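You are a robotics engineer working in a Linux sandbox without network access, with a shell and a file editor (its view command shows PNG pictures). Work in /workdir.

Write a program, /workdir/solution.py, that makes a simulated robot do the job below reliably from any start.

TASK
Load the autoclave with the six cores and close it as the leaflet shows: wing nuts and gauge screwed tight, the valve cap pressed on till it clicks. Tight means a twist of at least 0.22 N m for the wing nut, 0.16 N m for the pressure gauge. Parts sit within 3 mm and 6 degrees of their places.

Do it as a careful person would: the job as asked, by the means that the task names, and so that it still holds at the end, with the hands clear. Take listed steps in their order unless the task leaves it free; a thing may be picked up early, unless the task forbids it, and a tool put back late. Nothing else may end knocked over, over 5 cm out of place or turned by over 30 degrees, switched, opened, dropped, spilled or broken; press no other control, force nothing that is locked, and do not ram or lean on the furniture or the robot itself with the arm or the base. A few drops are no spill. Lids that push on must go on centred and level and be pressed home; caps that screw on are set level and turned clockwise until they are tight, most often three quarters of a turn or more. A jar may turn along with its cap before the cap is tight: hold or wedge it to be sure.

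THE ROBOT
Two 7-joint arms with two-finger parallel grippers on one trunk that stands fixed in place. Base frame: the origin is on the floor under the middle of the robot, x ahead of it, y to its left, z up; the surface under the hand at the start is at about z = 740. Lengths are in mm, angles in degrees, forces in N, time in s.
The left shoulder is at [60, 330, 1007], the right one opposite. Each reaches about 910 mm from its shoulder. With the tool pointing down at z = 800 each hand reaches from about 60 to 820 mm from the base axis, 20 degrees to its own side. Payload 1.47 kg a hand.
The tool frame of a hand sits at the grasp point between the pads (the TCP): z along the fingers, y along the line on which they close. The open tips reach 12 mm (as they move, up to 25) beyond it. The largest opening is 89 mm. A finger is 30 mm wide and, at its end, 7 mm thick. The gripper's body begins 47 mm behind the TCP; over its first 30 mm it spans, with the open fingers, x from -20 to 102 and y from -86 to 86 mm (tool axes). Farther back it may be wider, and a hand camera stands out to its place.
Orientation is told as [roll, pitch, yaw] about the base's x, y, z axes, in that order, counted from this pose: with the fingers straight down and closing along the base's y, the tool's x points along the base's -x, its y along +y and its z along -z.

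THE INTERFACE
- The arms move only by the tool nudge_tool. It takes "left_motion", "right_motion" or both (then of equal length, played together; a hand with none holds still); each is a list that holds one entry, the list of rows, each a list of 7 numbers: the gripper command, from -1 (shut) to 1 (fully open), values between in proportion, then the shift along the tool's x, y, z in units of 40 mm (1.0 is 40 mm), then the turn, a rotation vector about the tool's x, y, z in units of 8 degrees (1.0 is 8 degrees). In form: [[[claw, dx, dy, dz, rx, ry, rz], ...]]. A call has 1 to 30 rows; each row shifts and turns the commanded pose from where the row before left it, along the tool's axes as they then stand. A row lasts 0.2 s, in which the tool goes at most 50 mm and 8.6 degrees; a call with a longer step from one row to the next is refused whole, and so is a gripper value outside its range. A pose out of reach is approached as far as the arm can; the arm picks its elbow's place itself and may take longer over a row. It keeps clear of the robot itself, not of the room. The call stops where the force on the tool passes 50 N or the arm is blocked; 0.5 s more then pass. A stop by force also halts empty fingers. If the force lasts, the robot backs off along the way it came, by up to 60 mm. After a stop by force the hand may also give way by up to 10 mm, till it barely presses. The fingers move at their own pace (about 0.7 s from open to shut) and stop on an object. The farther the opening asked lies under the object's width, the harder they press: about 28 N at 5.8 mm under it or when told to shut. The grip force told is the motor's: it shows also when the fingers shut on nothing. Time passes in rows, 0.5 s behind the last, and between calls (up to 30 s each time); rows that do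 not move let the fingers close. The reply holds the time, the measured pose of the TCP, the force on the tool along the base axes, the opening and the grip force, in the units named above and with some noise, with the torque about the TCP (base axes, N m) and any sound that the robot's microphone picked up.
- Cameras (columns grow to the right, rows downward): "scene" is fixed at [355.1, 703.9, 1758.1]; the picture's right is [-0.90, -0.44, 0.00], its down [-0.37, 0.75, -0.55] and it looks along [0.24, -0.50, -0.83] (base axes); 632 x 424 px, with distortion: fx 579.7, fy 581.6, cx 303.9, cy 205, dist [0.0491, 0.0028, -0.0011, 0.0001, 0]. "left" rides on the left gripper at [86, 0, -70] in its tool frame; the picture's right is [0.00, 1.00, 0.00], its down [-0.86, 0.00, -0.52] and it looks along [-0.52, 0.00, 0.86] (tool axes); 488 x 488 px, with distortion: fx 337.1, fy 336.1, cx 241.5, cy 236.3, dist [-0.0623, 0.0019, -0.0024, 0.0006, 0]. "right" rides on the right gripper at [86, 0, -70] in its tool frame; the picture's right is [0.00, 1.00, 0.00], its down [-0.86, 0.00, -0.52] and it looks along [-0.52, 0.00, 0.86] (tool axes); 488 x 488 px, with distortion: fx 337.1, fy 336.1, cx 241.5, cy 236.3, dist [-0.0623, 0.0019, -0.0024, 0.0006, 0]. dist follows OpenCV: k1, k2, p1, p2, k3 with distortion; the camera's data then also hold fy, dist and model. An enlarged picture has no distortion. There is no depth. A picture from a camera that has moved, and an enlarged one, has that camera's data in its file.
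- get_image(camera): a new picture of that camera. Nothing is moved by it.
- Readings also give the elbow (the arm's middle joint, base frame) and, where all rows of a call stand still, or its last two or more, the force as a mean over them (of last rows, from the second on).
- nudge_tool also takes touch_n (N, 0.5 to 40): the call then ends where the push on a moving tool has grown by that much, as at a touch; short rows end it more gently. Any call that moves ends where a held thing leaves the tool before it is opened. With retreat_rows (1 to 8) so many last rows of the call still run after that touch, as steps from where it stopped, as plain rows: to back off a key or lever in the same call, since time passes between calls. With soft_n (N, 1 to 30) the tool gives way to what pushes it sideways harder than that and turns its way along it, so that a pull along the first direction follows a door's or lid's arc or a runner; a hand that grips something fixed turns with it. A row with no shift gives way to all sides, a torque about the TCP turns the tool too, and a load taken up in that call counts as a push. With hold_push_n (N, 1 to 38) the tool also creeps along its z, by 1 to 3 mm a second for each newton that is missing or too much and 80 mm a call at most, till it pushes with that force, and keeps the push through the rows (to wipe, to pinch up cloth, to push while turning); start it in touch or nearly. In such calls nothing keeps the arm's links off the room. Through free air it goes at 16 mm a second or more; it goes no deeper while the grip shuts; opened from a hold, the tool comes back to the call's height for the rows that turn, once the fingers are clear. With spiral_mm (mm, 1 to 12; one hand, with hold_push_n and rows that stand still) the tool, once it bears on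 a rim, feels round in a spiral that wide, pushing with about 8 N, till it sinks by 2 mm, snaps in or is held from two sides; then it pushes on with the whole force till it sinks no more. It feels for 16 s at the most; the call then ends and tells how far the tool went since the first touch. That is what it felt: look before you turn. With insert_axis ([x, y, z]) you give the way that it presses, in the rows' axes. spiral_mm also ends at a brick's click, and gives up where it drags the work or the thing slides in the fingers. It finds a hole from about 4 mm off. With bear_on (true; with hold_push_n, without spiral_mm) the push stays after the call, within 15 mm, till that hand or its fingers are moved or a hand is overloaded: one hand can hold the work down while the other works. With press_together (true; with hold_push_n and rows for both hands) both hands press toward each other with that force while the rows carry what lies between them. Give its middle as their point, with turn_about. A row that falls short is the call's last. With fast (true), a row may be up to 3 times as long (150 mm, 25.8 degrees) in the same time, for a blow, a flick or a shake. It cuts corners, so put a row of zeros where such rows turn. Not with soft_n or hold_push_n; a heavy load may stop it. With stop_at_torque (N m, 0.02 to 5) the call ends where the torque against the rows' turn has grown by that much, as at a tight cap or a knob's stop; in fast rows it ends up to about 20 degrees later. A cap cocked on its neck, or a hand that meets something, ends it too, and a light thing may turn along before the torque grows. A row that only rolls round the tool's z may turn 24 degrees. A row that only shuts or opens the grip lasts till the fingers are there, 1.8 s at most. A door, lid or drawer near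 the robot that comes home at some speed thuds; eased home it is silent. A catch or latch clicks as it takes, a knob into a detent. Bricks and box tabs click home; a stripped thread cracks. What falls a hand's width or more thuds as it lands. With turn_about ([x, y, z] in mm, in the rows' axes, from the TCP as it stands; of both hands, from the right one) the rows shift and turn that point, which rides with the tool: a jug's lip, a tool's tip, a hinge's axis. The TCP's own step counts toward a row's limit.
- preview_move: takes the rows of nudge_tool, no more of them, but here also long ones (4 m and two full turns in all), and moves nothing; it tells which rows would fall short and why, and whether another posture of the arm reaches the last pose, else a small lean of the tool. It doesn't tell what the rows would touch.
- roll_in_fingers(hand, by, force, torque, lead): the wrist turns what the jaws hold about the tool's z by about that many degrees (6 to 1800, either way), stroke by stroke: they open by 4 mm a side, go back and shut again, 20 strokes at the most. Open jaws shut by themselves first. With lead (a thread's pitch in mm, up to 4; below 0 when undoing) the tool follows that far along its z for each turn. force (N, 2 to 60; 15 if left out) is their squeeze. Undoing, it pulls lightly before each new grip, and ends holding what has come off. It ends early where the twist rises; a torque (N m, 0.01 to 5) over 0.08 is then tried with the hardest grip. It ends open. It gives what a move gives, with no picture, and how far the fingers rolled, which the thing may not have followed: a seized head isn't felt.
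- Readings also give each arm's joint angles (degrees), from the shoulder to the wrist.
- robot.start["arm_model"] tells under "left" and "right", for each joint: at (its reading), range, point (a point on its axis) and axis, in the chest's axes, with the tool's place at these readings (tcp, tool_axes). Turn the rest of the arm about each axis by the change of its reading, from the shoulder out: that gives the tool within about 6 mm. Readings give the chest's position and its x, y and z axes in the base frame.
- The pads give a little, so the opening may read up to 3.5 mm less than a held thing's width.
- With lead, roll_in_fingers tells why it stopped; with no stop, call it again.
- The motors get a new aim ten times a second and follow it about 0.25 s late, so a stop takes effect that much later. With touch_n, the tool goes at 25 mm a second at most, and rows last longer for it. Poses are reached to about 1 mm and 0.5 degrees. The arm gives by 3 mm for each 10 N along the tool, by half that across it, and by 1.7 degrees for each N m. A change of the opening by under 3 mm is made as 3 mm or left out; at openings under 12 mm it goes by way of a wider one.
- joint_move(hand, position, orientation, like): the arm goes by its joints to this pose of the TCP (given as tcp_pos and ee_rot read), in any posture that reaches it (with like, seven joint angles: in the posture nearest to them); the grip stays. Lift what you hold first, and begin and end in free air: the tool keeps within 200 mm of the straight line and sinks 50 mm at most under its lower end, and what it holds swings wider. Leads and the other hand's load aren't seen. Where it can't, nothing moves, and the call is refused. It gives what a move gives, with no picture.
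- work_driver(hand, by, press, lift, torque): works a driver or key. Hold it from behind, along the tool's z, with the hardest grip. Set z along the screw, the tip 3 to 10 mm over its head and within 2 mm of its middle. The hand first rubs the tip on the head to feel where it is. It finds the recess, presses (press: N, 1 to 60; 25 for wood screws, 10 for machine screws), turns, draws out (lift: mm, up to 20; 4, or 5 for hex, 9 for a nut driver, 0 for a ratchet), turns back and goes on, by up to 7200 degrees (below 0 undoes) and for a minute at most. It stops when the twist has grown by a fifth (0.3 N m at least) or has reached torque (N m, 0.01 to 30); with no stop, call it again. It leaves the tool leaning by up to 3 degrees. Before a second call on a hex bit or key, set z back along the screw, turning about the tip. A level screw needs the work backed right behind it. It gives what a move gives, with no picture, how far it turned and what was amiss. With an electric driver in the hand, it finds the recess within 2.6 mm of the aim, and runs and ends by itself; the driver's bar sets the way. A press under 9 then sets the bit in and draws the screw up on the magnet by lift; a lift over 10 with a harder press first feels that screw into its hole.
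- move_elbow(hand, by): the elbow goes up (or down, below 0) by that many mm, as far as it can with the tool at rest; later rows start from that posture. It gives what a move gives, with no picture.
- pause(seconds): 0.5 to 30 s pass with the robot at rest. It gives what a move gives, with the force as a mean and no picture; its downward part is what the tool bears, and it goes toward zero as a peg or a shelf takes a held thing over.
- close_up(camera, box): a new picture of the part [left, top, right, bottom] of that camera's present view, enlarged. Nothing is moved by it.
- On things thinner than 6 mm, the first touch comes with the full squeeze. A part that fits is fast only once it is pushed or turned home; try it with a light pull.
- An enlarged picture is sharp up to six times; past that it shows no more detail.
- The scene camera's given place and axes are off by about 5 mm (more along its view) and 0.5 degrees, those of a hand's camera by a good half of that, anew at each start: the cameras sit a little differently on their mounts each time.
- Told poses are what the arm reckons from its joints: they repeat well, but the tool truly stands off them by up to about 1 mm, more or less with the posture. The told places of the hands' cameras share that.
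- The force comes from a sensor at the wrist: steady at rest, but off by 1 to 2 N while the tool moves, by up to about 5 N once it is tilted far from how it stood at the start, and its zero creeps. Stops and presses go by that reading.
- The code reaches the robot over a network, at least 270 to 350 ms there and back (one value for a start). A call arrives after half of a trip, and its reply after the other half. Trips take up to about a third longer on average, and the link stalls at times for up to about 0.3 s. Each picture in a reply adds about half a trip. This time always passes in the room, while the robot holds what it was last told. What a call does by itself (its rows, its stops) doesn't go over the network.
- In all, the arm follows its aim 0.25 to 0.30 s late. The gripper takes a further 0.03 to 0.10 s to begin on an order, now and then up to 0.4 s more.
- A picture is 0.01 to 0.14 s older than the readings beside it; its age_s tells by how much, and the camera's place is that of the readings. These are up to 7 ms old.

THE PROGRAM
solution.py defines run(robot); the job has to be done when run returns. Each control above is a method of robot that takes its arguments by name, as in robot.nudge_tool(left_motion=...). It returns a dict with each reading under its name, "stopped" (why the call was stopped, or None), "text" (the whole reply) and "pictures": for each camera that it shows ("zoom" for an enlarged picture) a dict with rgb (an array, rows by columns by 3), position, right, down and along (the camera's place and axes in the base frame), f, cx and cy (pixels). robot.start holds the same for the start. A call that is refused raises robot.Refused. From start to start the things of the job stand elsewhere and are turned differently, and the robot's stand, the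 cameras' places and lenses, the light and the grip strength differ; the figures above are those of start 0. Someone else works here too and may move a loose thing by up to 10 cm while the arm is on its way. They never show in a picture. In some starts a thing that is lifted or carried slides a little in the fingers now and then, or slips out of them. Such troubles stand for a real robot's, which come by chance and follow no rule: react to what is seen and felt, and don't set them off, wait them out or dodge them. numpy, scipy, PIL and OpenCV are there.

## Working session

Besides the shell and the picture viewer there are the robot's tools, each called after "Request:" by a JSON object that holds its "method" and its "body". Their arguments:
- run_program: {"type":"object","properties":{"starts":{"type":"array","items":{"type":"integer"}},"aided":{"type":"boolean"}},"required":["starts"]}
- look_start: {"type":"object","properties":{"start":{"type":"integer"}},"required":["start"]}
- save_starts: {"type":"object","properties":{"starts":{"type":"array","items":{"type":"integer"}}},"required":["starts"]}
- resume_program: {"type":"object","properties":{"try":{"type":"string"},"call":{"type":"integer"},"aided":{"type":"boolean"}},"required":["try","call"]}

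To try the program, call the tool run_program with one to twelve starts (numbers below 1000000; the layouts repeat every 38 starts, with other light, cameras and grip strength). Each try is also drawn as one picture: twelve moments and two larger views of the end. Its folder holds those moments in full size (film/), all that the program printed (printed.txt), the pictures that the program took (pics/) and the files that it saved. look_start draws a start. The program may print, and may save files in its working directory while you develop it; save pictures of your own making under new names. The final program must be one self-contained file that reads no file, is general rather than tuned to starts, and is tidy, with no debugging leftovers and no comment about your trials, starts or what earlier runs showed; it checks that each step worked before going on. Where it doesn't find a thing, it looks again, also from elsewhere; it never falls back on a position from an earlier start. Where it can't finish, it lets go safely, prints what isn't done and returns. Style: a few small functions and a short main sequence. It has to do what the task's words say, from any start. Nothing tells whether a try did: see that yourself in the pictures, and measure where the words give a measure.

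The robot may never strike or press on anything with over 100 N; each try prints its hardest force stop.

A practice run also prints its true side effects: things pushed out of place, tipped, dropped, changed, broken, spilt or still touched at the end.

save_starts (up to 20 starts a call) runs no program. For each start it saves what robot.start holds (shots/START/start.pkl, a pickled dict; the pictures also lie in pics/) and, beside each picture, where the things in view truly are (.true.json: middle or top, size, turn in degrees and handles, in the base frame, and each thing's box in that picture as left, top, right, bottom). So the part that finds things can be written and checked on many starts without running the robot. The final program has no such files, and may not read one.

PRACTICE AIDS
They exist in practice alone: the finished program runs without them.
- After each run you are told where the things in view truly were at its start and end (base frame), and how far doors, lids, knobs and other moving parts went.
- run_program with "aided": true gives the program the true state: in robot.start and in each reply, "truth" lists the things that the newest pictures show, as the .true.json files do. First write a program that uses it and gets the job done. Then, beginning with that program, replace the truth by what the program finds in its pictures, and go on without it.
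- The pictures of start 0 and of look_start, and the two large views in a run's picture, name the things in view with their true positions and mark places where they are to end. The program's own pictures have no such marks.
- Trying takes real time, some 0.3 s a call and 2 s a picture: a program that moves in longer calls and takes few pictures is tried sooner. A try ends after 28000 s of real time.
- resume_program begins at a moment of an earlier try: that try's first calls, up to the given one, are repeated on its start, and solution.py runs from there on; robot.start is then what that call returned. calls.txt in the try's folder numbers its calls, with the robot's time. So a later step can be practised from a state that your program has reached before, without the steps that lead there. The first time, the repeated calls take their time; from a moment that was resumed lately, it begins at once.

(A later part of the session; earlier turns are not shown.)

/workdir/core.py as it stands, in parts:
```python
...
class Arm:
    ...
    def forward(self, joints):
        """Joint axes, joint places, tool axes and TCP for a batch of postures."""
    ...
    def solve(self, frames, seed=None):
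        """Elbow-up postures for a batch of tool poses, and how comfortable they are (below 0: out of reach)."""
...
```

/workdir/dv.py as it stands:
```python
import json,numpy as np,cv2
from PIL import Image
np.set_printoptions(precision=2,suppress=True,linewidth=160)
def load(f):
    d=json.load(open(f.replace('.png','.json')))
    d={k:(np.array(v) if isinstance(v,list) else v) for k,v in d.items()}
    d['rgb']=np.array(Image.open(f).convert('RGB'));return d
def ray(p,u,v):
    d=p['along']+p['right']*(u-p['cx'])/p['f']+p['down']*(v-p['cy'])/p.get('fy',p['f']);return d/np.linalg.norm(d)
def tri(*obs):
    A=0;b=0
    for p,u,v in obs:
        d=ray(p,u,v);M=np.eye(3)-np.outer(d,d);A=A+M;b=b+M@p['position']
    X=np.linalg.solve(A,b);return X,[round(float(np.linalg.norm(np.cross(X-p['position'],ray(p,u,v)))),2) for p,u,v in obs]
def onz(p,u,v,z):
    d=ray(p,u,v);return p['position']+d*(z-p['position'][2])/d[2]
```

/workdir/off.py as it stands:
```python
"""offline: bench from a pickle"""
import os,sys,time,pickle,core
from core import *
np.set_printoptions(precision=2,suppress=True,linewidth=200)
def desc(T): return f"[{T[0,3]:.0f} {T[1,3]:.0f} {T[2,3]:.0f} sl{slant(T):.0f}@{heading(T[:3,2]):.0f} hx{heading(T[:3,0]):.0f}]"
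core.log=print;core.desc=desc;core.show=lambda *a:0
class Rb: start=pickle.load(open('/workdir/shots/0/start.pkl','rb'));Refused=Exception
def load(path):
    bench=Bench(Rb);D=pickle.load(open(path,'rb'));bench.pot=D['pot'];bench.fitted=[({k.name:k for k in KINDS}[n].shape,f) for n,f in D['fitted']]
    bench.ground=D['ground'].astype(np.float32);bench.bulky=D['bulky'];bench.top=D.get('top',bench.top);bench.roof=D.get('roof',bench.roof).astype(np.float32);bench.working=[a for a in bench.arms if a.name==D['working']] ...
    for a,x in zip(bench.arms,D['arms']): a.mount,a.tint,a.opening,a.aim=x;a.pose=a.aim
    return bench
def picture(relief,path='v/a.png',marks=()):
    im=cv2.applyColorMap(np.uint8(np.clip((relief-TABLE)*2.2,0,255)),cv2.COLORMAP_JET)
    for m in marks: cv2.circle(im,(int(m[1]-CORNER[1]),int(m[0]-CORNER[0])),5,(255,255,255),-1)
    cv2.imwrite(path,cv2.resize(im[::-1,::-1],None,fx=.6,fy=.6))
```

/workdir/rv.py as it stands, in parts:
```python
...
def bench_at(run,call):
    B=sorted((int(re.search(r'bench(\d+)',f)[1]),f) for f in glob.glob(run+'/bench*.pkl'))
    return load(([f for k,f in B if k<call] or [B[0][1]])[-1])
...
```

```bash
cd /workdir && cat src/i_steps.py src/f_room.py
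```

```text
# ---------------------------------------------------------------- fastening

Thread = namedtuple("Thread", "pitch start home tips thickness opening torque")
THREADS = {NUT: Thread(1.25, 26.5, 19, 16, 4, 48, 0.4), GAUGE: Thread(1.5, 44.5, 40, 40, 22, 64, 0.34)}


def overhead(bench, point):
    """The arm that reaches the point from the most nearly upright, and its pose there at the end of a stroke."""
    options = []
    for arm, lean in product(bench.arms, (0, 1.5, 3, 5, 8)):
        bearing = heading(point - arm.shoulder)
        end = pose(point, turn(polar(lean, bearing - 90)) @ pointing(bearing + 90)) @ pose([0, 0, -tip_reach(4)])
        ease = np.interp(arm.solve(raised(end, 22))[1][0], [-99, -20, 15], [-79, 0, 3])
        options.append((ease - 2 * lean + (arm is bench.working), arm, end))
    return max(options, key=lambda option: option[0])[1:]


def tighten(arm, limit, torque):
    """Creeps round by up to so many degrees; tells whether the twist, read at rest, got this high."""
    while limit > 0:
        before = arm.aim
        if arm.move(before @ spin(25), twist=1, stop_at_torque=max(0.05, torque - max(0, arm.torque[2]))):
            show(arm, "    creep")  #D
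            for _ in range(4):
                arm.move(arm.aim @ spin(1), rest=2)
                log("    twist", round(torque, 2), arm.torque, arm.width)  #D
                if arm.torque[2] >= torque:
                    return True
        limit -= max(4, wrap(heading(before[:3, 1]) - heading(arm.aim[:3, 1])))
        log("    crept", round(limit), arm.torque, arm.width)  #D
    return False


def screw(bench, kind, seat, tight):
    """Turns a part by its flat faces, half a turn at a time, until it is nearly home or tight. Its seat follows."""
    thread = THREADS[kind]
    arm, end = overhead(bench, apply(bench.pot @ seat, [0, 0, thread.tips]))
    left, arm.opening = wrap(heading((bench.pot @ seat)[:3, 0]) - heading(end[:3, 1]), 180) + 90, thread.opening
    glide(bench, arm, end @ spin(-left))
    if lower(arm, end @ spin(-left)) > 3:
        raise Trouble(f"the hand does not get down to the {kind.name}")
    rubs = False
    for _ in range(24):
        start, zero = arm.aim, arm.torque[2]
        arm.grip(0)
        if abs(arm.width - thread.thickness) > 2.5:
            raise Trouble(f"the jaws have missed the {kind.name}")
        free = min(left, (seat[2, 3] - thread.home) / thread.pitch * 360 - 60)
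        if free > 5 and not rubs:
            rubs = arm.move(start @ spin(free / 2), start @ spin(free), twist=12, stop_at_torque=0.12)
            done = not tight and (rubs or free < left)
        else:
            done = not tight or tighten(arm, left - 10, zero + thread.torque)
        stroke = wrap(heading(start[:3, 1]) - heading(arm.aim[:3, 1]) - 90) + 90
        sunk = min(thread.pitch * stroke / 360, seat[2, 3] - thread.home)
        seat[:], left, arm.opening = raised(seat, -sunk) @ spin(-stroke), left - stroke, thread.opening
        show(arm, f"  stroke {stroke:.0f} z {seat[2, 3]:.2f}")  #D
        if done and tight and seat[2, 3] > thread.home + 2.5:
            raise Trouble(f"the {kind.name} jams before it is down")
        if done:
            log("  screwed", kind.name, tight, desc(seat), "to go", round((seat[2, 3] - thread.home) / thread.pitch * 360))  #D
            arm.move(arm.aim, raised(arm.aim, kind.shape.corners[:, 2].max() - thread.tips + 12), step=6)
            return
        end, back = raised(end, -sunk), 180 * (left < 40)
        arm.move(arm.aim, *[end @ spin(-left - back * share) for share in (0, 0.5, 1)], twist=23.5)
        left += back
    raise Trouble(f"the {kind.name} does not get tight")


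def press(bench, kind, seat):
    """Presses the cap home with the shut finger tips, which keep clear of the gauge."""
    frame, heard = bench.pot @ seat, "".join(arm.heard for arm in bench.arms)
    outward = heading(frame[:3, 3] - bench.pot[:3, 3])
    top = apply(frame, [0, 0, 23 + tip_reach(0)]) + polar(7, outward)
    tools = np.array([pose(top, pointing(outward + yaw)) for yaw in (0, 180)])
    arm, tool = tips_over(bench, tools, np.ones(2, bool))
    arm.heard = heard
    if not 0.5 < lower(arm, tool) < 7:
        raise Trouble(f"the {kind.name} is not felt on the valve")
    zero = arm.force[2]
    for _ in range(14):
        arm.move(raised(arm.aim, -2), step=1, rest=2)
        show(arm, "  press")  #D
        clicked = "snap" in arm.heard or "click" in arm.heard
        if arm.force[2] - zero > (15 if clicked else 36):
            break
    arm.move(raised(arm.aim, 60), step=10)
    if not clicked:
        raise Trouble(f"the {kind.name} has not clicked")


# ---------------------------------------------------------------- the steps

def check(bench, kind, seat, strict):
    """Looks at a seat from two sides; returns the pose of the part on it, or None. Both are in the pot's axes.

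    A strict look asks for better proof that a part is there, or that a core is cocked.
    """
    views, radius = [], kind.shape.radius + (55 if kind is CORE else 15)
    for leans in ((16, 26, 8), (-14, -7, 0)):
        goal = bench.pot @ seat
        views.append(watch(bench, bench.working, middle(kind, goal), 230, radius, (180, 130, 230, 100, 260), leans=leans))
        refit_pot(bench, bench.working, (kind.shape, goal))
        views[-1].rebase(bench.pot)
    starts = seat @ np.array(standing(180) if kind in THREADS else standing())
    frame, share = best_fit(views, kind, list(starts), 0 if kind is GAUGE else 0.9, 0.84 * (strict and kind is CORE))
    if kind is CORE and apply(frame, kind.shape.corners)[:, 2].min() < seat[2, 3] - 0.8:
        frame = best_fit(views, kind, [seat], 0)[0]  # a tipped fit that dips into the tray has caught on the ring
    log("  check", kind.name, desc(frame), "seat", desc(seat), round(share, 2))  #D
    for view in views: drawn(view, (kind.shape, frame), name=f"check{views.index(view)}_" + kind.name)  #D
    if share < (rivals(views, seat) if kind is CORE else 0.5 + 0.08 * strict) or frame[2, 3] < seat[2, 3] - 3:
        return None
    if kind is CORE:
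        refit_tray(bench, views, frame)
    return frame


def rivals(views, seat):
    """How well a standing core has to fit to be likelier than an empty ring, or than a core on its side."""
    empty = fit(views, RING, seat, (1, 1, 0.1, 0.1, 0.1, 0.1), 2)[1]
    toppled = best_fit(views, CORE, [seat @ rest @ pose(-12 * UP) for rest in lying(14, 180, 20)], 0)[1]
    log("    empty", empty - 0.25, "toppled", toppled)  #D
    return max(0.45, empty - 0.25, toppled - 0.05)


def refit_tray(bench, views, core):
    """Follows the tray that was put in last, which a core may have nudged."""
    shape, seat = bench.tray()
    for view in views:
        view.blockers = [entry for entry in view.blockers if entry[0] is not shape] + [(CORE.shape, core)]
    frame, share = fit(views, shape, seat, (1, 1, 0.03, 0.05, 0.05, 2), 2)
    log("  tray", desc(seat), "->", desc(frame), round(share, 2), "core in tray", apply(inverse(frame), core[:3, 3]))  #D
    if share > 0.4:
        seat[:] = frame


def sits(frame, seats):
    """Whether a part in this pose is in its place."""
    askew = np.abs(wrap(heading(frame[:3, 0]) - heading(seats[:, :3, 0].T))).min()
    return apart(frame, seats[0]) < 2.8 and frame[2, 3] - seats[0, 2, 3] < 3 and slant(frame) < 5.5 and askew < 4


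def persist(step, bench, kind, *details):
    """Repeats a step that runs into trouble, each time a little differently."""
    bench.doubt, bench.relays, bench.near = 0, 0, None
    while True:
        try:
            return step(bench, kind, *details)
        except (Trouble, bench.robot.Refused) as trouble:
            log("TROUBLE", trouble)  #D
            bench.doubt, bench.near = bench.doubt + 0.3, bench.working.pose[:3, 3]
            let_go(bench.working)
            if bench.doubt > 3:
                raise Lost(trouble) from None


def install(bench, kind, seats, base=np.eye(4)):
    """Fetches a part and sets it on one of the seats on the base. That and the pose returned are in the pot's axes."""
    frame = check(bench, kind, base @ seats[0], True) if bench.doubt else None
    for attempt in range(10):
        goals = base @ seats
        if frame is not None and sits(frame, goals):
            seat = pose([*frame[:2, 3], goals[0, 2, 3]]) @ spin(heading(frame[:3, 0]))
            bench.fitted.append((kind.shape, seat))
            keep(bench)  #D
            return seat
        placed = cocked = frame is not None and kind is CORE and slant(frame) < 25 and attempt + 3 * bench.doubt < 5
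        if cocked:
            coax(bench, bench.pot @ frame, bench.pot @ goals[0])
        else:
            frame = find(bench, kind, bench.near) if frame is None else bench.pot @ frame
            goal, placed = carry(bench, kind, frame, bench.pot @ goals)
            bench.near = middle(kind, goal)
        frame = check(bench, kind, goals[0], cocked) if placed else None
    raise Trouble(f"the {kind.name} does not go into its place")


def start_thread(bench, kind, place):
    """Sets a threaded part on its thread at this place in plan; returns its seat."""
    return install(bench, kind, pose([*place[:2], THREADS[kind].start]) @ ANY_TURN)


def fasten(bench, kind, seat, tight):
    """Screws a part down. After trouble it first sees how the part stands, and fetches it anew if it has come off."""
    if bench.doubt:
        bench.fitted = [entry for entry in bench.fitted if entry[1] is not seat]
        seen = check(bench, kind, seat, True)
        if seen is None:
            seen = start_thread(bench, kind, seat[:3, 3])
            bench.fitted.pop()
        seat[:] = pose(seen[:3, 3]) @ spin(heading(seen[:3, 0]))
        bench.fitted.append((kind.shape, seat))
    screw(bench, kind, seat, tight)


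def move_load(bench, seats, *strays):
    """Carries the carrier by its rod, with all that is on it, to one of these seats. Returns how that moved the load."""
    load, bench.fitted = bench.fitted, []
    carrier = bench.pot @ load[0][1]
    parts = [(shape, inverse(carrier) @ frame) for shape, frame in [(shape, bench.pot @ seat) for shape, seat in load] + list(strays)]
    shape = Shape([apply(frame, solid) for shape, frame in parts for solid in shape.solids],
                  [apply(frame, rim) for shape, frame in parts for rim in shape.rims])
    low = np.clip(max(apply(frame, part.corners)[:, 2].max() for part, frame in parts[1:]) + 1, 54, 69)
    kind = Kind("loaded carrier", shape, [], 0, [], [0], [Grip(axis(77, low), 8, ROUND, range(-10, 11, 5), [0], [38.5 - low / 2])], slack=9)
    try:
        goal = carry(bench, kind, carrier, seats)[0]
        seen = check(bench, kind, inverse(bench.pot) @ goal, False)
    finally:
        bench.fitted = load
    if seen is None:
        raise Lost("the loaded carrier is not where it was set down")
    shift = squared(kind, seen) @ inverse(load[0][1])
    for _, seat in load:
        seat[:] = shift @ seat
    return bench.pot @ shift @ inverse(bench.pot)


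def lift_out(bench, kind, frame):
    """Stands the carrier on the bench, since no hand gets at a part that lies in the pot. Returns where that is then."""
    spot = free_spots(bench, CARRIER, bench.pot, bench.nearest(bench.pot[:3, 3]).shoulder)[0]
    return move_load(bench, set_down(CARRIER, spot, range(0, 360, 30), [0]), (kind.shape, frame)) @ frame


def put_back(bench, kind, seats):
    """Returns the carrier to its seat, if it had to come out."""
    for _ in range(4):
        if sits(bench.fitted[0][1], seats):
            return
        move_load(bench, bench.pot @ seats)
    raise Trouble(f"the {kind.name} does not go back into its place")


def load_tray(bench, kind, seat, level):
    """Puts a tray into the pot and a core into each of its rings. Returns the tray's pose."""
    tray = persist(install, bench, kind, seat @ kind.turns)
    for ring in RINGS:
        persist(install, bench, CORE, pose(ring + level * UP) @ ANY_TURN, tray)
        persist(put_back, bench, CARRIER, FLOOR @ CARRIER.turns)
    return tray


def load_cores(bench):
    carrier = load_tray(bench, CARRIER, FLOOR, 4)
    load_tray(bench, SHELF, pose([*carrier[:2, 3], -46]), 3)


def cover_pot(bench):
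    persist(install, bench, SEAL, ANY_TURN)
    persist(install, bench, LID, pose(8 * UP) @ spin(-90) @ LID.turns)
    for stud in STUDS:
        persist(install, bench, WASHER, pose(stud + 14 * UP) @ ANY_TURN)


def fasten_nuts(bench):
    """Runs each nut down, and only then tightens them crosswise, so that the lid stays level."""
    nuts = []
    for stud in STUDS:
        nuts.append(persist(start_thread, bench, NUT, stud))
        persist(fasten, bench, NUT, nuts[-1], False)
    for nut in nuts[::2] + nuts[1::2]:
        persist(fasten, bench, NUT, nut, True)


def fit_gauge(bench):
    persist(fasten, bench, GAUGE, persist(start_thread, bench, GAUGE, (0, 0)), True)


def fit_cap(bench):
    persist(press, bench, CAP, persist(install, bench, CAP, pose(polar(36, -90, 20.5)) @ ANY_TURN))


def run(robot):
    bench = Bench(robot)
    steps = {"finding the pot": find_pot, "loading the cores": load_cores, "seal, lid and washers": cover_pot,
             "wing nuts": fasten_nuts, "gauge": fit_gauge, "valve cap": fit_cap}
    try:
        for name, step in list(steps.items()):
            step(bench)
            del steps[name]
    except (Lost, robot.Refused) as reason:
        log("LOST", reason)  #D
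        print(f"Not done: {'; '.join(steps)} ({reason}).")
    else:
        print("The autoclave is loaded and closed.")
    bench.working.park()


# ---------------------------------------------------------------- the bench, and keeping clear of what is on it

CORNER, CELLS = np.array([150, -750, TABLE]), (950, 1500)
BOARD, CLUTTER, SKY = TABLE + 8, TABLE + 26, TABLE + 78
SMALL = 45  # a part of less than this radius can fall into the pot


def lattice(xs, ys, zs):
    return block(*[np.linspace(*span, int(abs(span[1] - span[0]) / 7) + 2) if np.ndim(span) else [span]
                   for span in (xs, ys, zs)])


def hand_points(*widths):
    """Points on the outside of the hand at these openings, in the tool's axes."""
    parts = [lattice((-22, 22), (0, 52), -47), lattice((22, 102), (0, 24), -55), lattice((-57, -22), (0, 38), -75)]
    for width in widths:
        half, tip = width / 2, tip_reach(width)
        parts += [lattice((-15, 15), (half, half + 7), (tip - 40, tip)), lattice((-8.5, 8.5), half + 13.5, (tip - 40, tip - 9.5))]
        for back in np.arange(40, 70, 3):
            wide = 12.5 if back < 51 else 6.5
            parts.append(lattice((-wide, wide), half + np.interp(back, [40, 49, 56.5, 65, 70], [14, 25, 33.5, 50, 55]), tip - back))
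    return np.vstack(parts + [part * [1, -1, 1] for part in parts] + [lathe(*[(48, z) for z in range(-290, -89, 20)], count=16)])


def heights(things):
    """A map of how high these things stand, a cell to the mm."""
    image = np.full(CELLS, TABLE, np.float32)
    for solid in sorted((apply(frame, solid) for shape, frame in things for solid in shape.solids), key=lambda s: s[:, 2].max()):
        fill(image, solid - CORNER, solid[:, 2].max())
    return image


def under(image, points):
    """What a map holds below each point."""
    cells = np.clip(np.round(points[..., :2] - CORNER[:2]).astype(int), 0, np.array(CELLS) - 1)
    return image[cells[..., 0], cells[..., 1]]


def gaps(relief, frames, points):
    """For each pose, how far the points could still sink."""
    frames = np.reshape(frames, (-1, 4, 4))
    placed = points @ frames[:, :3, :3].transpose(0, 2, 1) + frames[:, None, :3, 3]
    return (placed[..., 2] - under(relief, placed)).min(1)


class Bench:
    """What is known of the bench: the pot, what is fitted to it, and where other things lie."""

    def __init__(self, robot):
        self.robot, self.arms = robot, [Arm(robot, "left"), Arm(robot, "right")]
        self.pot, self.fitted, self.working = None, [], self.arms[1]
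        self.dice, self.doubt, self.relays, self.near = np.random.default_rng(0), 0, 0, None
        self.forget()

    def forget(self):
        self.views, self.spent, self.ground = [], [], np.full(CELLS, CLUTTER, np.float32)
        self.roof, self.bulky, self.top = np.full(CELLS, SKY, np.float32), np.zeros(CELLS, bool), np.ones(CELLS, bool)

    def things(self):
        if self.pot is None:
            return []
        return [(WALL, self.pot), (FOOT, self.pot)] + [(shape, self.pot @ frame) for shape, frame in self.fitted]

    def tray(self):
        """The large part that was fitted last: its shape and its pose in the pot's axes."""
        return [entry for entry in self.fitted if entry[0].radius > SMALL][-1]

    def off_tray(self, point):
        """The way in plan from the middle of that part to a point."""
        return (point - apply(self.pot, self.tray()[1][:3, 3]))[:2]

    def note(self, view):
        """Marks what a view shows to be bare bench or board, and the bench's edges. Large patches left are leaflet or wall.

        The roof is how high things can stand at most, since the bench was seen through the air over them.
        """
        for level in (60, 45, 30):
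            through = sum(view.plan(colour, CORNER + level * UP, CELLS) for colour in (BARE, WOOD)) > 0.6
            self.roof[through & (self.roof > TABLE + level)] = TABLE + level
        self.ground[(view.plan(WOOD, CORNER, CELLS) > 0.6) & (self.ground > BOARD)] = BOARD
        self.ground[view.plan(BARE, CORNER, CELLS) > 0.6] = TABLE
        rows, columns = (np.flatnonzero(share >= 0.4 * share.max()) for share in map((self.ground <= BOARD).mean, (1, 0)))
        self.top[:] = False
        self.top[rows[0]:, columns[0]:columns[-1]] = True
        covered = np.uint8((self.ground > BOARD) & (heights(self.things()) == TABLE))
        covered = cv2.morphologyEx(covered, cv2.MORPH_CLOSE, np.ones((9, 9)))
        dense = cv2.blur(np.float32(covered), (260, 100)) > 0.88
        self.bulky = (cv2.dilate(np.uint8(dense), np.ones((100, 260))) & covered) > 0

    def renew(self, view, point):
        """Marks anew what a view shows round a point, since things may have come to lie there."""
        around = heights([(Shape([lathe((120, 0), (120, 1))]), pose([*point[:2], TABLE]))]) > TABLE
        self.ground[around & (sum(view.plan(colour, CORNER, CELLS) for colour in (GREY, BRASS, RED)) > 0.6)] = CLUTTER

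    def cleared(self, shape, frame):
        """The map without this part."""
        own = (cv2.dilate(heights([(shape, frame)]), disc(5)) > TABLE) & (self.ground > BOARD)
        return np.where(own, np.float32(TABLE if apply(frame, shape.corners)[:, 2].min() < TABLE + 5 else BOARD), self.ground)

    def relief(self, margin, floor=TABLE, without=None):
        """How high things stand, grown sideways by a margin. The leaflet and the wall rise steeply behind the pot."""
        ground = np.where(self.top.any(1, keepdims=True), self.cleared(*without) if without else self.ground, np.float32(TABLE))
        ground = cv2.morphologyEx(ground, cv2.MORPH_OPEN, disc(2))
        behind = int(self.pot[0, 3] + 150 - CORNER[0])
        ground[behind:] = np.maximum(ground[behind:], TABLE + 1.5 * np.cumsum((self.bulky & (ground > BOARD))[behind:], axis=0))
        return np.maximum(floor, cv2.dilate(np.maximum(ground, heights(self.things())), disc(margin)))

    def lowest_way(self):
        """What a load has to pass over; it is carried low so that it can't fall far."""
        taken = (self.ground > BOARD) & self.top.any(1, keepdims=True)
        return self.relief(14, cv2.dilate(np.where(taken, self.roof, np.float32(TABLE + 30)), disc(14)))

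    def room(self, without):
        """A map of how far it is to the nearest thing or edge."""
        return cv2.distanceTransform(np.uint8((self.relief(1, without=without) == TABLE) & self.top), cv2.DIST_L2, 5)

    def within(self, point):
        """Whether a point is over the bench, off the load and not too far off for the arms."""
        clear = not self.fitted or np.linalg.norm(self.off_tray(point)) > SMALL
        return clear and under(self.top, point) and np.linalg.norm((point - self.nearest(point).shoulder)[:2]) < 920

    def nearest(self, point):
        return min(self.arms, key=lambda arm: np.linalg.norm(arm.shoulder - point))

    def use(self, arm):
        """Parks the other arm, if it was at work."""
        other, self.working = self.working, arm
        if other is not arm:
            other.park()


def steadied(path):
    """A path for a load: low, not swinging back toward the bench's edge and, for a nearly upright hand, not tilting."""
    least = path[[0, -1], :3, 3].min(0)
    path[:, 0, 3], path[1:-1, 2, 3] = np.maximum(path[:, 0, 3], least[0]), least[2]
    if path[[0, -1], 2, 2].max() < -0.89:
        ups = np.linspace(path[0, 2, :3], path[-1, 2, :3], len(path))
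        path[:, :3, :3] = path[:, :3, :3] @ turn(np.degrees(np.cross(ups, path[:, 2, :3])))
    return path


def glide(bench, arm, goal, load=np.zeros((0, 3))):
    """Takes the hand, with the points of its load, over everything to the goal or to just above it."""
    bench.use(arm)
    relief = bench.lowest_way() if len(load) else bench.relief(14, SKY)
    points = np.vstack([hand_points(*np.linspace(0, max(arm.opening, arm.width), 3)), load])
    last = arm.drawn_in([raised(goal, max(0, 12 - gaps(relief, goal, points)[0]))])
    for prepare, bend in ((arm.unwind, 42), (arm.unwind, 60), (arm.park, 60)):
        if bend > 42 or len(arm.arc(last[0])) > 4:
            prepare()
        path = steadied(arm.arc(goal)) if len(load) else arm.arc(goal)
        for _ in range(2):
            level = path[:, 2, 3] + np.maximum(0, 12 - gaps(relief, path, points))
            level = np.maximum.reduce([level, np.append(level[1:], 0), np.append(0, level[:-1])])
            path[:, 2, 3] = np.minimum(np.maximum.accumulate(level), np.maximum.accumulate(level[::-1])[::-1])
            path = arm.drawn_in(path, bend)
        if not arm.move(*path, *last, step=45, twist=8.4):
            return
        show(arm, f"BLOCKED {arm.joints}")  #D
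        if arm.stopped:
            break
    raise Trouble("the hand's move was cut short")
```

```bash
cd /workdir && cat sh.sh tr.sh; ./sh.sh 063_start122 170 350 400; cat src/y21.py; cat src/x_dev.py
```

```text
#!/bin/bash
# sh.sh run from to [width] [extra grep -v] : compact excerpt
./lg.sh $1 "firm|  pot |level|empty|ELBOW|UNWIND|    off|steer|check ${5:+|$5}" 400 | awk -v a=$2 -v b=$3 '$1>=a && $1<=b' | sed -E -e 's/ goal \[([0-9.-]+ [0-9.-]+ [0-9.]+)[^]]*\]/ goal \1/' -e 's/ T \[[^]]*\]//' -e 's/in hand .* -> /in hand /' -e 's/ seat .*\] / /' -e 's/err \[0. 0. 0.\] //' -e 's/  +/ /g' | cut -c1-${4:-190}
#!/bin/bash
# tr.sh run : only the unusual things of a run
echo "== $1"; grep -E "TROUBLE|LOST|!!|BLOCKED|drag |relay|refused|UNWIND|coaxed|check |set: |nothing" /workdir/runs/$1/log.txt | sed -E -e 's/ part \[.*//' -e 's/ seat \[[^]]*\]//' -e 's/ tool \[.*//' -e 's/sl([0-9.]+)@-?[0-9]+/sl\1/' -e 's/(UNWIND).*/\1/' -e 's/err \[.*T \[[^]]*\]//' -e 's/relay \[([0-9.-]+) ([0-9.-]+) [0-9.]+ (sl[0-9]+).*/relay \1 \2 \3/' -e 's/!! stopped in row.*//' -e 's/ hx[-0-9.]+//' | awk '{ if ($2=="set:") {n++; g=g" "$6; next} if (n>1) printf "  tries:%s\n",g; n=0; g=""; if ($2=="check" && $NF>=0.66) next; if (NF>1) {$1=$1; print substr($0,1,'${2:-150}')} }'
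 170 fit [357.3 -110.2 747.6 sl91.6@-72 hx17.8] 0.83
 170 plan wing nut left cost 2.78 of 13 relay [345.0 -95.0 740.0 sl0.0@0 hx0.0] tool [362.4 -134.8 766.4 sl170.6@28 hx-71.7] in part [-3.2 -19.4 24.3 sl90.0@82 hx54.5]
 175 hover [356.2 -109.7 747.5 sl91.0@-73 hx16.7] 0.58
 179 miss [-0.67 -0.54 1.23]
 181 shut left [359.6 -136.3 768.0 sl171.0@27 hx-72.2] err [-1.47 -2.04 2.86] w 38.4 F [-1.97 0.51 5.25] 1801.4
 183 BLOCKED [ 62.9 27.7 15.9 112.3 -61.7 76.6 122. ] left [337.2 -86.3 844.9 sl125.6@27 hx-3.5] w 38.4 F [ 0. 0.2 -0.5] 1807.7 left hand out of reach, approached as far as the arm can: row 19 (row 19: the arm would meet the other arm; short by 1.0 mm and 3.0 degrees)
 184 BLOCKED [ 62.9 27.9 15.9 112.1 -61.7 76.7 122. ] left [337.0 -87.4 844.5 sl125.7@27 hx-3.6] w 38.4 F [ 0.3 0.2 -0.6] 1808.9 left hand out of reach, approached as far as the arm can: row 2 (row 2: the arm would meet the other arm; short by 3.0 mm and 5.0 degrees)
 187 BLOCKED [ 37.2 31.5 48.3 113.3 -77.8 95. 144. ] left [350.2 -84.1 897.7 sl117.3@23 hx27.4] w 38.4 F [ 0.5 -0.2 -0.5] 1820.7 left hand out of reach, approached as far as the arm can: row 25 (row 25: the arm would meet the other arm; short by 22.0 mm and 3.0 degrees)
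 192 miss [ 0.9 -1.1 0. ]
 192 TROUBLE the hand's move was cut short
 217 inspect wing nut [ 360.5 -137.4 768. ] score 0.82 [356.7 -111.8 748.0 sl90.0@-75 hx15.0]
 221 fit [356.6 -111.4 748.5 sl91.2@-75 hx14.3] 0.79
 221 plan wing nut left cost 2.91 of 17 relay [345.0 -95.0 740.0 sl0.0@0 hx0.0] tool [360.0 -136.1 766.5 sl170.0@21 hx-75.3] in part [-3.0 -18.5 24.4 sl90.0@82 hx51.1]
 226 hover [355.6 -112.0 748.3 sl90.6@-78 hx12.3] 0.74
 229 miss [ 0.25 -0.35 1.38]
 231 shut left [356.5 -138.8 768.5 sl170.1@20 hx-75.5] err [-2.05 -1.95 3.46] w 38.4 F [-2.27 -0.37 5.92] 1925.4
 233 BLOCKED [ 63.7 28.1 15.2 112. -62. 76.9 123.2] left [338.5 -87.1 844.4 sl125.0@27 hx-2.5] w 38.4 F [ 0.6 0. -0.8] 1931.8 left hand out of reach, approached as far as the arm can: row 20 (row 20: the arm would meet the other arm; short by 3.0 mm and 6.0 degrees)
 234 BLOCKED [ 63.6 28.1 15.2 112. -61.9 76.8 123.1] left [338.7 -87.1 844.5 sl125.0@27 hx-2.5] w 38.4 F [ 0.6 0. -0.7] 1933.1 left hand out of reach, approached as far as the arm can: row 2 (row 2: the arm would meet the other arm; short by 3.0 mm and 4.0 degrees)
 237 BLOCKED [ 36.7 31.5 48.7 112.8 -77.4 95.5 143.2] left [352.2 -83.0 900.5 sl117.5@24 hx27.0] w 38.4 F [ 0.6 -0.2 -0.6] 1943.6 left hand out of reach, approached as far as the arm can: row 25 (row 25: the arm would meet the other arm; short by 24.0 mm and 3.0 degrees)
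 241 miss [ 0.5 1.2 -0.2]
 241 TROUBLE the hand's move was cut short
 266 inspect wing nut [ 357. -137.6 768.3] score 0.81 [353.2 -111.0 748.0 sl90.0@-75 hx15.0]
 270 fit [354.9 -110.7 748.0 sl91.2@-79 hx11.0] 0.78
 270 plan wing nut left cost 2.57 of 18 relay [345.0 -95.0 740.0 sl0.0@0 hx0.0] tool [356.9 -135.5 766.5 sl170.2@19 hx-78.6] in part [-3.1 -19.0 24.4 sl90.0@82 hx39.0]
 275 hover [353.7 -110.9 747.9 sl90.6@-81 hx9.2] 0.8
 279 miss [-1.24 0.39 1.31]
 280 shut left [354.2 -135.8 768.3 sl170.2@18 hx-78.7] err [ 0.1 -0.4 0.5] w 38.4 F [ 0.05 -0.3 1.11] 2048.1
 282 BLOCKED [ 63.9 27.9 15. 112.1 -61.6 76.8 122.8] left [337.3 -86.3 844.7 sl125.1@27 hx-2.8] w 38.4 F [ 0.2 -0.2 -0.6] 2054.7 left hand out of reach, approached as far as the arm can: row 21 (row 21: the arm would meet the other arm; short by 3.0 mm and 6.0 degrees)
 283 BLOCKED [ 63.9 27.9 15. 112.1 -61.6 76.8 122.8] left [337.3 -86.3 844.6 sl125.1@27 hx-2.9] w 38.4 F [ 0.3 -0.2 -0.7] 2056.2 left hand out of reach, approached as far as the arm can: row 2 (row 2: the arm would meet the other arm; short by 3.0 mm and 4.0 degrees)
 286 BLOCKED [ 36.8 32. 48.8 112.8 -77.5 95.7 143.9] left [350.7 -82.6 897.1 sl117.5@24 hx27.7] w 38.4 F [ 0.4 -0.2 -0.4] 2068.3 left hand out of reach, approached as far as the arm can: row 25 (row 25: the arm would meet the other arm; short by 25.0 mm and 3.0 degrees)
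 291 miss [0. 0.7 0.6]
 291 TROUBLE the hand's move was cut short
 316 inspect wing nut [ 354.2 -135.1 768.9] score 0.81 [351.4 -110.5 748.0 sl90.0@-75 hx15.0]
 320 fit [353.6 -109.4 747.9 sl91.3@-81 hx8.9] 0.76
 320 plan wing nut left cost 2.84 of 20 relay [345.0 -95.0 740.0 sl0.0@0 hx0.0] tool [354.6 -134.3 766.5 sl170.1@17 hx-80.7] in part [-3.2 -19.1 24.4 sl90.0@82 hx43.4]
 325 hover [352.7 -109.6 747.8 sl90.8@-83 hx6.8] 0.67
 328 miss [0.01 0.26 1.3 ]
 330 shut left [351.4 -135.3 768.0 sl170.4@15 hx-80.7] err [-1.89 -0.74 2.8 ] w 38.4 F [-1.66 0.21 5.12] 2174.0
 332 BLOCKED [ 64.3 27.7 14.7 112.7 -62.4 76.6 124. ] left [336.8 -86.5 844.8 sl124.5@26 hx-2.6] w 38.4 F [ 0.3 -0.4 -0.6] 2180.7 left hand out of reach, approached as far as the arm can: row 21 (row 21: the arm would meet the other arm; short by 3.0 mm and 6.0 degrees)
 333 BLOCKED [ 64.3 27.7 14.7 112.7 -62.4 76.6 123.9] left [336.7 -86.6 844.9 sl124.6@26 hx-2.6] w 38.4 F [ 0.1 -0.4 -0.6] 2181.9 left hand out of reach, approached as far as the arm can: row 2 (row 2: the arm would meet the other arm; short by 3.0 mm and 4.0 degrees)
 336 BLOCKED [ 36.7 31.4 48.9 113.1 -77.7 95.4 143.9] left [351.1 -83.4 900.6 sl117.3@23 hx27.9] w 38.4 F [ 0.2 -0.3 -0.4] 2192.4 left hand out of reach, approached as far as the arm can: row 25 (row 25: the arm would meet the other arm; short by 24.0 mm and 3.0 degrees)
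 341 miss [1.1 0.7 0.2]
 341 TROUBLE the hand's move was cut short


def run(robot):
    """sabotaged screwing: wrong yaw, then a nut that is not there"""
    robot = Counted(robot); bench = Bench(robot)
    restore(bench, '/workdir/runs/060_start122/bench698.pkl')
    for a in bench.arms: a.aim = a.pose
    try:
        survey(bench)
        first = bench.fitted[-1][1]; log('true', desc(first)); first[:] = first @ spin(80)
        persist(fasten, bench, NUT, first, False)
        ghost = pose(STUDS[1] + 26.5 * UP); bench.fitted.append((NUT.shape, ghost))
        persist(fasten, bench, NUT, ghost, False)
        first[:] = first @ spin(-80)
        persist(fasten, bench, NUT, first, True)
        log('DONE', [desc(f) for _, f in bench.fitted[-3:]], len(bench.fitted))
        fit_gauge(bench); fit_cap(bench)
    except Lost as e:
        log('LOST', e)
    bench.working.park()


import pickle,os,glob,json,time
EMPTY=False;LOG=open('log.txt','w');SHOT=[0];ROB=[None]
np.set_printoptions(precision=2,suppress=True,linewidth=200)
def log(*a): print(f'{ROB[0].n if ROB[0] else 0:4d}',*[round(x,2) if isinstance(x,float) else x for x in a],file=LOG,flush=True)
def desc(T):
    return f"[{T[0,3]:.1f} {T[1,3]:.1f} {T[2,3]:.1f} sl{slant(T):.1f}@{heading(T[:3,2]):.0f} hx{heading(T[:3,0]):.1f}]"
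def show(a,t=''):
    log(t,a.name,desc(a.pose),'err',a.pose[:3,3]-a.aim[:3,3],'w',a.width,'F',a.force,'T',a.torque,*[l[:300].replace("the force on the tool changed by as much as was asked; the commanded pose now lies on the row's line, as far along as the tool got",'TOUCH') for l in a.text.split('\n') if not l.startswith(('left_','right_','chest','left joints','right joints','stops so far'))])
class Counted:
    """counts calls, keeps the last reply"""
    def __init__(s,robot):
        s.r=robot;s.n=0;s.start=dict(robot.start);s.Refused=robot.Refused;s.last=robot.start;ROB[0]=s
        if 'arm_model' not in s.start: s.start['arm_model']=pickle.load(open('/workdir/shots/0/start.pkl','rb'))['arm_model']
    def __getattr__(s,k):
        def f(**kw):
            s.n+=1;r=getattr(s.r,k)(**kw);s.last=r
            for l in r['text'].split('\n'):
                if any(w in l for w in ('sound','heard','thud','click','crack','left the','slip','leant','lean')): log('   !!',l[:200])
            return r
        return f
def drawn(v,*sf,name=None):
    im=v.rgb.astype(np.uint8).copy()
    for s,f in sf:
        for u in v.project(apply(f,s.outline(v,f)[0])): cv2.circle(im,tuple(np.round(u*16).astype(int).tolist()),12,(0,255,0),-1,cv2.LINE_AA,4)
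    n=f'{ROB[0].n:04d}_{name}'.replace(' ','');cv2.putText(im,n,(5,22),0,.7,(255,255,0),2)
    cv2.imwrite(n+'.jpg',im[...,::-1])
def truths(robot,*names):
    for t in robot.last.get('truth',[]):
        if not names or any(n in t['name'] for n in names): log('   truth',t['name'],t['centre'],t['yaw'],t['tilt'],t['foot_top_z'])
def keep(bench,name='bench'):
    """state for resumed experiments"""
    pickle.dump(dict(pot=bench.pot,fitted=[([k.name for k in KINDS if k.shape is s][0],f) for s,f in bench.fitted],ground=bench.ground.astype(np.uint16),bulky=bench.bulky,top=bench.top,roof=bench.roof.astype(np.uint16),working=bench.working.name,
        arms=[(a.mount,a.tint,a.opening,a.aim) for a in bench.arms]),open(f'{name}{ROB[0].n}.pkl','wb'))
def restore(bench,path):
    D=pickle.load(open(path,'rb'));bench.pot=D['pot'];bench.fitted=[({k.name:k for k in KINDS}[n].shape,f) for n,f in D['fitted']]
    bench.ground=D['ground'].astype(np.float32);bench.bulky=D['bulky'];bench.top=D.get('top',bench.top);bench.roof=D.get('roof',bench.roof).astype(np.float32);bench.working=[a for a in bench.arms if a.name==D['working']][0]
    for a,x in zip(bench.arms,D['arms']): a.mount,a.tint,a.opening,a.aim=x
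```

```bash
cd /workdir && grep -h "BLOCKED" runs/0[4-6]*/log.txt | sed -E 's/.*\(row [0-9]+: ([^;]*);.*/\1/' | cut -c1-80 | sort | uniq -c | sort -rn | head -20; grep "BLOCKED" runs/0[4-6]*/log.txt | grep "would meet" | sed -E 's/ err .*\(row/ (row/' | cut -c1-220 | head -40; cat rv.py | head -40
```

```text
     20 the arm would meet the other arm
      6 the arm is stretched
      1 joint 5, 6 at its end (1 is at the shoulder)
      1 joint 4 at its end (1 is at the shoulder)
      1 1600 BLOCKED [16.5 28.3 -2.9 78.5  8.8 79.7 45.9] right [618.2 -155.8 964.3 sl17
      1 1584 BLOCKED [ 29.9  24.2 -15.   90.2   6.8  66.4  60.5] right [618.6 -150.8 941
      1 1381 BLOCKED [ 27.8  17.1  30.1 115.2 -24.   49.4 -93.3] left [377.8 -88.4 871.8
      1 1338 BLOCKED [ 10.6  48.    6.3  66.   16.8  67.  -96.9] left [692.1 91.2 861.7 
      1 1281 BLOCKED [ 41.9  45.2  21.8  76.5 -63.8  68.4 -19.2] right [548.7 155.4 882.
      1 1247 BLOCKED [ 40.2  60.6  20.4  63.4 -61.8  44.4  79.4] left [585.6 -238.5 802.
      1 1183 BLOCKED [ -49.6   80.1   64.9   68.3   -5.5   78.3 -100.8] right [663.2 -29
      1 1147 BLOCKED [-25.1  30.2  10.3 100.9  -1.2  57.8 164. ] right [582.1 -467.8 815
      1 1144 BLOCKED [-11.2  27.4 -20.4 108.9  38.9  68.1 -12. ] right [524.0 -480.1 817
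      1 1077 BLOCKED [-19.2  23.5  24.9 106.4 -12.5  52.6  24.1] right [609.2 -302.2 862
      1 1062 BLOCKED [ 20.8  32.8  30.6  84.9 -17.4  67.3 -13.8] left [498.4 -91.1 916.2
      1 1053 BLOCKED [-13.2  62.2  29.2  52.   22.8  87.1 -77.7] right [684.5 -150.4 882
      1 1025 BLOCKED [-25.6  36.    0.5  96.7  31.5  69.1  43.9] right [574.5 -454.0 803
      1 1008 BLOCKED [ 21.4  13.9  13.3 110.6 -13.9  85.6 -63. ] right [414.6 -150.9 901
      1  992 BLOCKED [ 19.8 -15.4 -35.2 148.6  42.3  36.5 -90.4] left [469.9 358.6 903.2
      1  960 BLOCKED [ 39.8  -1.4 -54.5 151.7  81.3  33.9  -2.4] right [460.4 -354.1 819
runs/040_start2/log.txt: 977 BLOCKED [ 45.9  39.3  33.7  97.  -85.4  44.6 101.9] left [326.3 -302.6 859.5 sl136.5@-29 hx-29.7] (row 1: the arm would meet the other arm; short by 43.0 mm and 3.0 degrees)
runs/040_start2/log.txt:1003 BLOCKED [ 52.9  42.   29.4  88.8 -67.4  44.1  86.9] left [294.5 -331.8 857.8 sl145.2@-32 hx-31.8] (row 1: the arm would meet the other arm; short by 6.0 mm and 0.0 degrees)
runs/040_start2/log.txt:1028 BLOCKED [ 47.8  43.9  37.   89.1 -73.1  48.6 -89.7] left [296.0 -327.6 858.1 sl144.8@-30 hx149.8] (row 5: the arm would meet the other arm; short by 10.0 mm and 2.0 degrees)
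runs/040_start2/log.txt:1051 BLOCKED [ 51.3  42.1  31.5  89.5 -69.3  44.8  87.9] left [294.2 -329.8 858.0 sl144.9@-32 hx-32.0] (row 1: the arm would meet the other arm; short by 8.0 mm and 0.0 degrees)
runs/040_start2/log.txt:1076 BLOCKED [ 45.4  39.   34.   97.7 -85.4  44.6 102.2] left [326.5 -299.1 857.9 sl136.7@-29 hx-29.4] (row 1: the arm would meet the other arm; short by 44.0 mm and 3.0 degrees)
runs/047_start8/log.txt: 798 BLOCKED [ 69.1  28.    9.3 105.6 -46.   87.4  93.9] left [316.1 -55.5 867.8 sl126.0@46 hx-18.2] (row 4: the arm would meet the other arm; short by 2.0 mm and 7.0 degrees)
runs/047_start8/log.txt: 799 BLOCKED [ 69.   28.    9.3 105.6 -46.   87.4  93.9] left [316.1 -55.6 867.8 sl126.1@46 hx-18.2] (row 2: the arm would meet the other arm; short by 3.0 mm and 6.0 degrees)
runs/047_start8/log.txt: 802 BLOCKED [ 43.9  39.   42.  101.9 -65.7 105.2 144.1] left [337.5 -57.5 875.1 sl118.2@43 hx28.9] (row 22: the arm would meet the other arm; short by 20.0 mm and 3.0 degrees)
runs/063_start122/log.txt: 183 BLOCKED [ 62.9  27.7  15.9 112.3 -61.7  76.6 122. ] left [337.2 -86.3 844.9 sl125.6@27 hx-3.5] (row 19: the arm would meet the other arm; short by 1.0 mm and 3.0 degrees)
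runs/063_start122/log.txt: 184 BLOCKED [ 62.9  27.9  15.9 112.1 -61.7  76.7 122. ] left [337.0 -87.4 844.5 sl125.7@27 hx-3.6] (row 2: the arm would meet the other arm; short by 3.0 mm and 5.0 degrees)
runs/063_start122/log.txt: 187 BLOCKED [ 37.2  31.5  48.3 113.3 -77.8  95.  144. ] left [350.2 -84.1 897.7 sl117.3@23 hx27.4] (row 25: the arm would meet the other arm; short by 22.0 mm and 3.0 degrees)
runs/063_start122/log.txt: 233 BLOCKED [ 63.7  28.1  15.2 112.  -62.   76.9 123.2] left [338.5 -87.1 844.4 sl125.0@27 hx-2.5] (row 20: the arm would meet the other arm; short by 3.0 mm and 6.0 degrees)
runs/063_start122/log.txt: 234 BLOCKED [ 63.6  28.1  15.2 112.  -61.9  76.8 123.1] left [338.7 -87.1 844.5 sl125.0@27 hx-2.5] (row 2: the arm would meet the other arm; short by 3.0 mm and 4.0 degrees)
runs/063_start122/log.txt: 237 BLOCKED [ 36.7  31.5  48.7 112.8 -77.4  95.5 143.2] left [352.2 -83.0 900.5 sl117.5@24 hx27.0] (row 25: the arm would meet the other arm; short by 24.0 mm and 3.0 degrees)
runs/063_start122/log.txt: 282 BLOCKED [ 63.9  27.9  15.  112.1 -61.6  76.8 122.8] left [337.3 -86.3 844.7 sl125.1@27 hx-2.8] (row 21: the arm would meet the other arm; short by 3.0 mm and 6.0 degrees)
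runs/063_start122/log.txt: 283 BLOCKED [ 63.9  27.9  15.  112.1 -61.6  76.8 122.8] left [337.3 -86.3 844.6 sl125.1@27 hx-2.9] (row 2: the arm would meet the other arm; short by 3.0 mm and 4.0 degrees)
runs/063_start122/log.txt: 286 BLOCKED [ 36.8  32.   48.8 112.8 -77.5  95.7 143.9] left [350.7 -82.6 897.1 sl117.5@24 hx27.7] (row 25: the arm would meet the other arm; short by 25.0 mm and 3.0 degrees)
runs/063_start122/log.txt: 332 BLOCKED [ 64.3  27.7  14.7 112.7 -62.4  76.6 124. ] left [336.8 -86.5 844.8 sl124.5@26 hx-2.6] (row 21: the arm would meet the other arm; short by 3.0 mm and 6.0 degrees)
runs/063_start122/log.txt: 333 BLOCKED [ 64.3  27.7  14.7 112.7 -62.4  76.6 123.9] left [336.7 -86.6 844.9 sl124.6@26 hx-2.6] (row 2: the arm would meet the other arm; short by 3.0 mm and 4.0 degrees)
runs/063_start122/log.txt: 336 BLOCKED [ 36.7  31.4  48.9 113.1 -77.7  95.4 143.9] left [351.1 -83.4 900.6 sl117.3@23 hx27.9] (row 25: the arm would meet the other arm; short by 24.0 mm and 3.0 degrees)
"""views of a finished whole run"""
from off import *
import glob,re
from dv import load as pic
core.drawn=lambda *a,**k:0
def P(s):
    m=re.search(r'\[(\S+) (\S+) (\S+) sl(\S+)@(\S+) hx(\S+)\]',s);x,y,z,sl,at,hx=map(float,m.groups())
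    return pose([x,y,z],turn(polar(sl,at+90)))@spin(hx)
def bench_at(run,call):
    B=sorted((int(re.search(r'bench(\d+)',f)[1]),f) for f in glob.glob(run+'/bench*.pkl'))
    return load(([f for k,f in B if k<call] or [B[0][1]])[-1])
def views_at(run,call,n,b,side,width=89):
    calls=[int(l.split()[0]) for l in open(run+'/calls.txt') if 'close_up' in l]
    F=sorted(glob.glob(f'{run}/pics/*_zoom.png'),key=lambda x:int(x.split('/')[-1].split('_')[0]))
    i=max(k for k,c in enumerate(calls) if c<=call);V=[];a=b.arms[side];a.width=width
    for f in [F[i-k] for k in n]:
        p=pic(f);a.pose=pose(p['position'],np.column_stack([p['right'],p['down'],p['along']]))@inverse(CAMERA);V.append(View(p,a,b.things()))
    return V
```

```bash
cd /workdir && cat off.py; cat mk.sh final.sh; cat > t42.py <<'E'
from rv import *
b=bench_at('runs/060_start122',700)
L,R=b.arms
jr=R.solve(R.home)[0]; pr=R.forward(jr); print('parked',jr.round(0)); print(pr[1][0].round(0), pr[3].round(0))
for j in ([62.9,27.7,15.9,112.3,-61.7,76.6,122.],[37.2,31.5,48.3,113.3,-77.8,95.,144.],[69.1,28.,9.3,105.6,-46.,87.4,93.9],[43.9,39.,42.,101.9,-65.7,105.2,144.1],[45.9,39.3,33.7,97.,-85.4,44.6,101.9]):
    ax,p,rot,tcp=L.forward(np.array([j],float))
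    print(p[0,3:].round(0).tolist(),tcp.round(0))
    pts=np.vstack([np.linspace(p[0,3],p[0,5],12),np.linspace(p[0,5],p[0,6],3),np.linspace(p[0,6],tcp[0],10)])
    oth=np.vstack([np.linspace(pr[1][0,k],pr[1][0,k+1],10) for k in range(6)])
    D=np.linalg.norm(pts[:,None]-oth[None],axis=2); i,k=np.unravel_index(D.argmin(),D.shape)
    print('  min',D.min().round(),pts[i].round(),oth[k].round(),'plan to shoulder',np.linalg.norm((p[0,5:]-R.shoulder)[:,:2],axis=1).round())
E
python3 t42.py
```

```text
"""offline: bench from a pickle"""
import os,sys,time,pickle,core
from core import *
np.set_printoptions(precision=2,suppress=True,linewidth=200)
def desc(T): return f"[{T[0,3]:.0f} {T[1,3]:.0f} {T[2,3]:.0f} sl{slant(T):.0f}@{heading(T[:3,2]):.0f} hx{heading(T[:3,0]):.0f}]"
core.log=print;core.desc=desc;core.show=lambda *a:0
class Rb: start=pickle.load(open('/workdir/shots/0/start.pkl','rb'));Refused=Exception
def load(path):
    bench=Bench(Rb);D=pickle.load(open(path,'rb'));bench.pot=D['pot'];bench.fitted=[({k.name:k for k in KINDS}[n].shape,f) for n,f in D['fitted']]
    bench.ground=D['ground'].astype(np.float32);bench.bulky=D['bulky'];bench.top=D.get('top',bench.top);bench.roof=D.get('roof',bench.roof).astype(np.float32);bench.working=[a for a in bench.arms if a.name==D['working']][0]
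    for a,x in zip(bench.arms,D['arms']): a.mount,a.tint,a.opening,a.aim=x;a.pose=a.aim
    return bench
def picture(relief,path='v/a.png',marks=()):
    im=cv2.applyColorMap(np.uint8(np.clip((relief-TABLE)*2.2,0,255)),cv2.COLORMAP_JET)
    for m in marks: cv2.circle(im,(int(m[1]-CORNER[1]),int(m[0]-CORNER[0])),5,(255,255,255),-1)
    cv2.imwrite(path,cv2.resize(im[::-1,::-1],None,fx=.6,fy=.6))
#!/bin/bash
# mk.sh yN : core + dev helpers + main yN
cd /workdir; cat src/[a-w]_*.py src/x_dev.py src/$1.py > solution.py; cat src/[a-w]_*.py > core.py; python3 -m py_compile solution.py
#!/bin/bash
# final.sh [out] : the program without its development lines
cd /workdir; out=${1:-solution.py}
cat src/[a-w]_*.py | grep -v '#D$' | cat -s > /tmp/f0.py
python3 - "$out" <<'PY'
import re,sys
s=open('/tmp/f0.py').read()
s=re.sub(r'\n+(def |class |# -----)',r'\n\n\n\1',s)
s=re.sub(r'(# -----[^\n]*)\n\n\n',r'\1\n\n',s)
s=re.sub(r'\n\n(?=[A-Z_]+(, [A-Z_]+)* = )',lambda m:m[0],s)
lines=s.split('\n');out=[]
for i,l in enumerate(lines):
    if l and not l[0].isspace() and len(out)>1 and out[-1]=='' and out[-2].startswith('    ') and not out[-2].startswith('      '*2+' ') and re.match(r'[A-Za-z_, ]+ = ',l): out.append('')
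    out.append(l)
open(sys.argv[1],'w').write('\n'.join(out).rstrip()+'\n')
PY
python3 -m py_compile $out && grep -n -E '\b(log|show|drawn|keep|desc)\(' $out | grep -v np.log; python3 -m pyflakes $out 2>/dev/null; wc $out; awk 'length>130' $out | wc -l
parked [[-29. -34.  -0. 138.   0.  75.   1.]]
[[  60. -330. 1007.]
 [  60. -330. 1007.]
 [ -82. -252. 1251.]
 [ -43. -273. 1280.]
 [ 264. -443. 1267.]
 [ 264. -443. 1267.]
 [ 330. -480. 1170.]] [[ 330. -480. 1020.]]
[[130.0, 162.0, 1243.0], [167.0, -119.0, 1037.0], [167.0, -119.0, 1037.0], [228.0, -142.0, 932.0]] [[337. -87. 845.]]
  min 236.0 [ 167. -119. 1037.] [  44. -321. 1034.] plan to shoulder [236. 253.]
[[182.0, 188.0, 1239.0], [155.0, -115.0, 1064.0], [155.0, -115.0, 1064.0], [228.0, -136.0, 966.0]] [[350. -84. 898.]]
  min 235.0 [ 155. -115. 1064.] [  28. -313. 1061.] plan to shoulder [235. 257.]
[[117.0, 156.0, 1241.0], [171.0, -143.0, 1064.0], [171.0, -143.0, 1064.0], [231.0, -143.0, 956.0]] [[316. -56. 868.]]
  min 221.0 [ 171. -143. 1064.] [  44. -321. 1034.] plan to shoulder [218. 254.]
[[190.0, 156.0, 1210.0], [176.0, -157.0, 1050.0], [176.0, -157.0, 1050.0], [241.0, -147.0, 946.0]] [[338. -57. 875.]]
  min 212.0 [ 176. -157. 1050.] [  44. -321. 1034.] plan to shoulder [209. 257.]
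[[192.0, 152.0, 1206.0], [225.0, -160.0, 1049.0], [225.0, -160.0, 1049.0], [236.0, -252.0, 968.0]] [[ 326. -303.  859.]]
  min 196.0 [ 236. -252.  968.] [  60. -330. 1007.] plan to shoulder [236. 192.]
```

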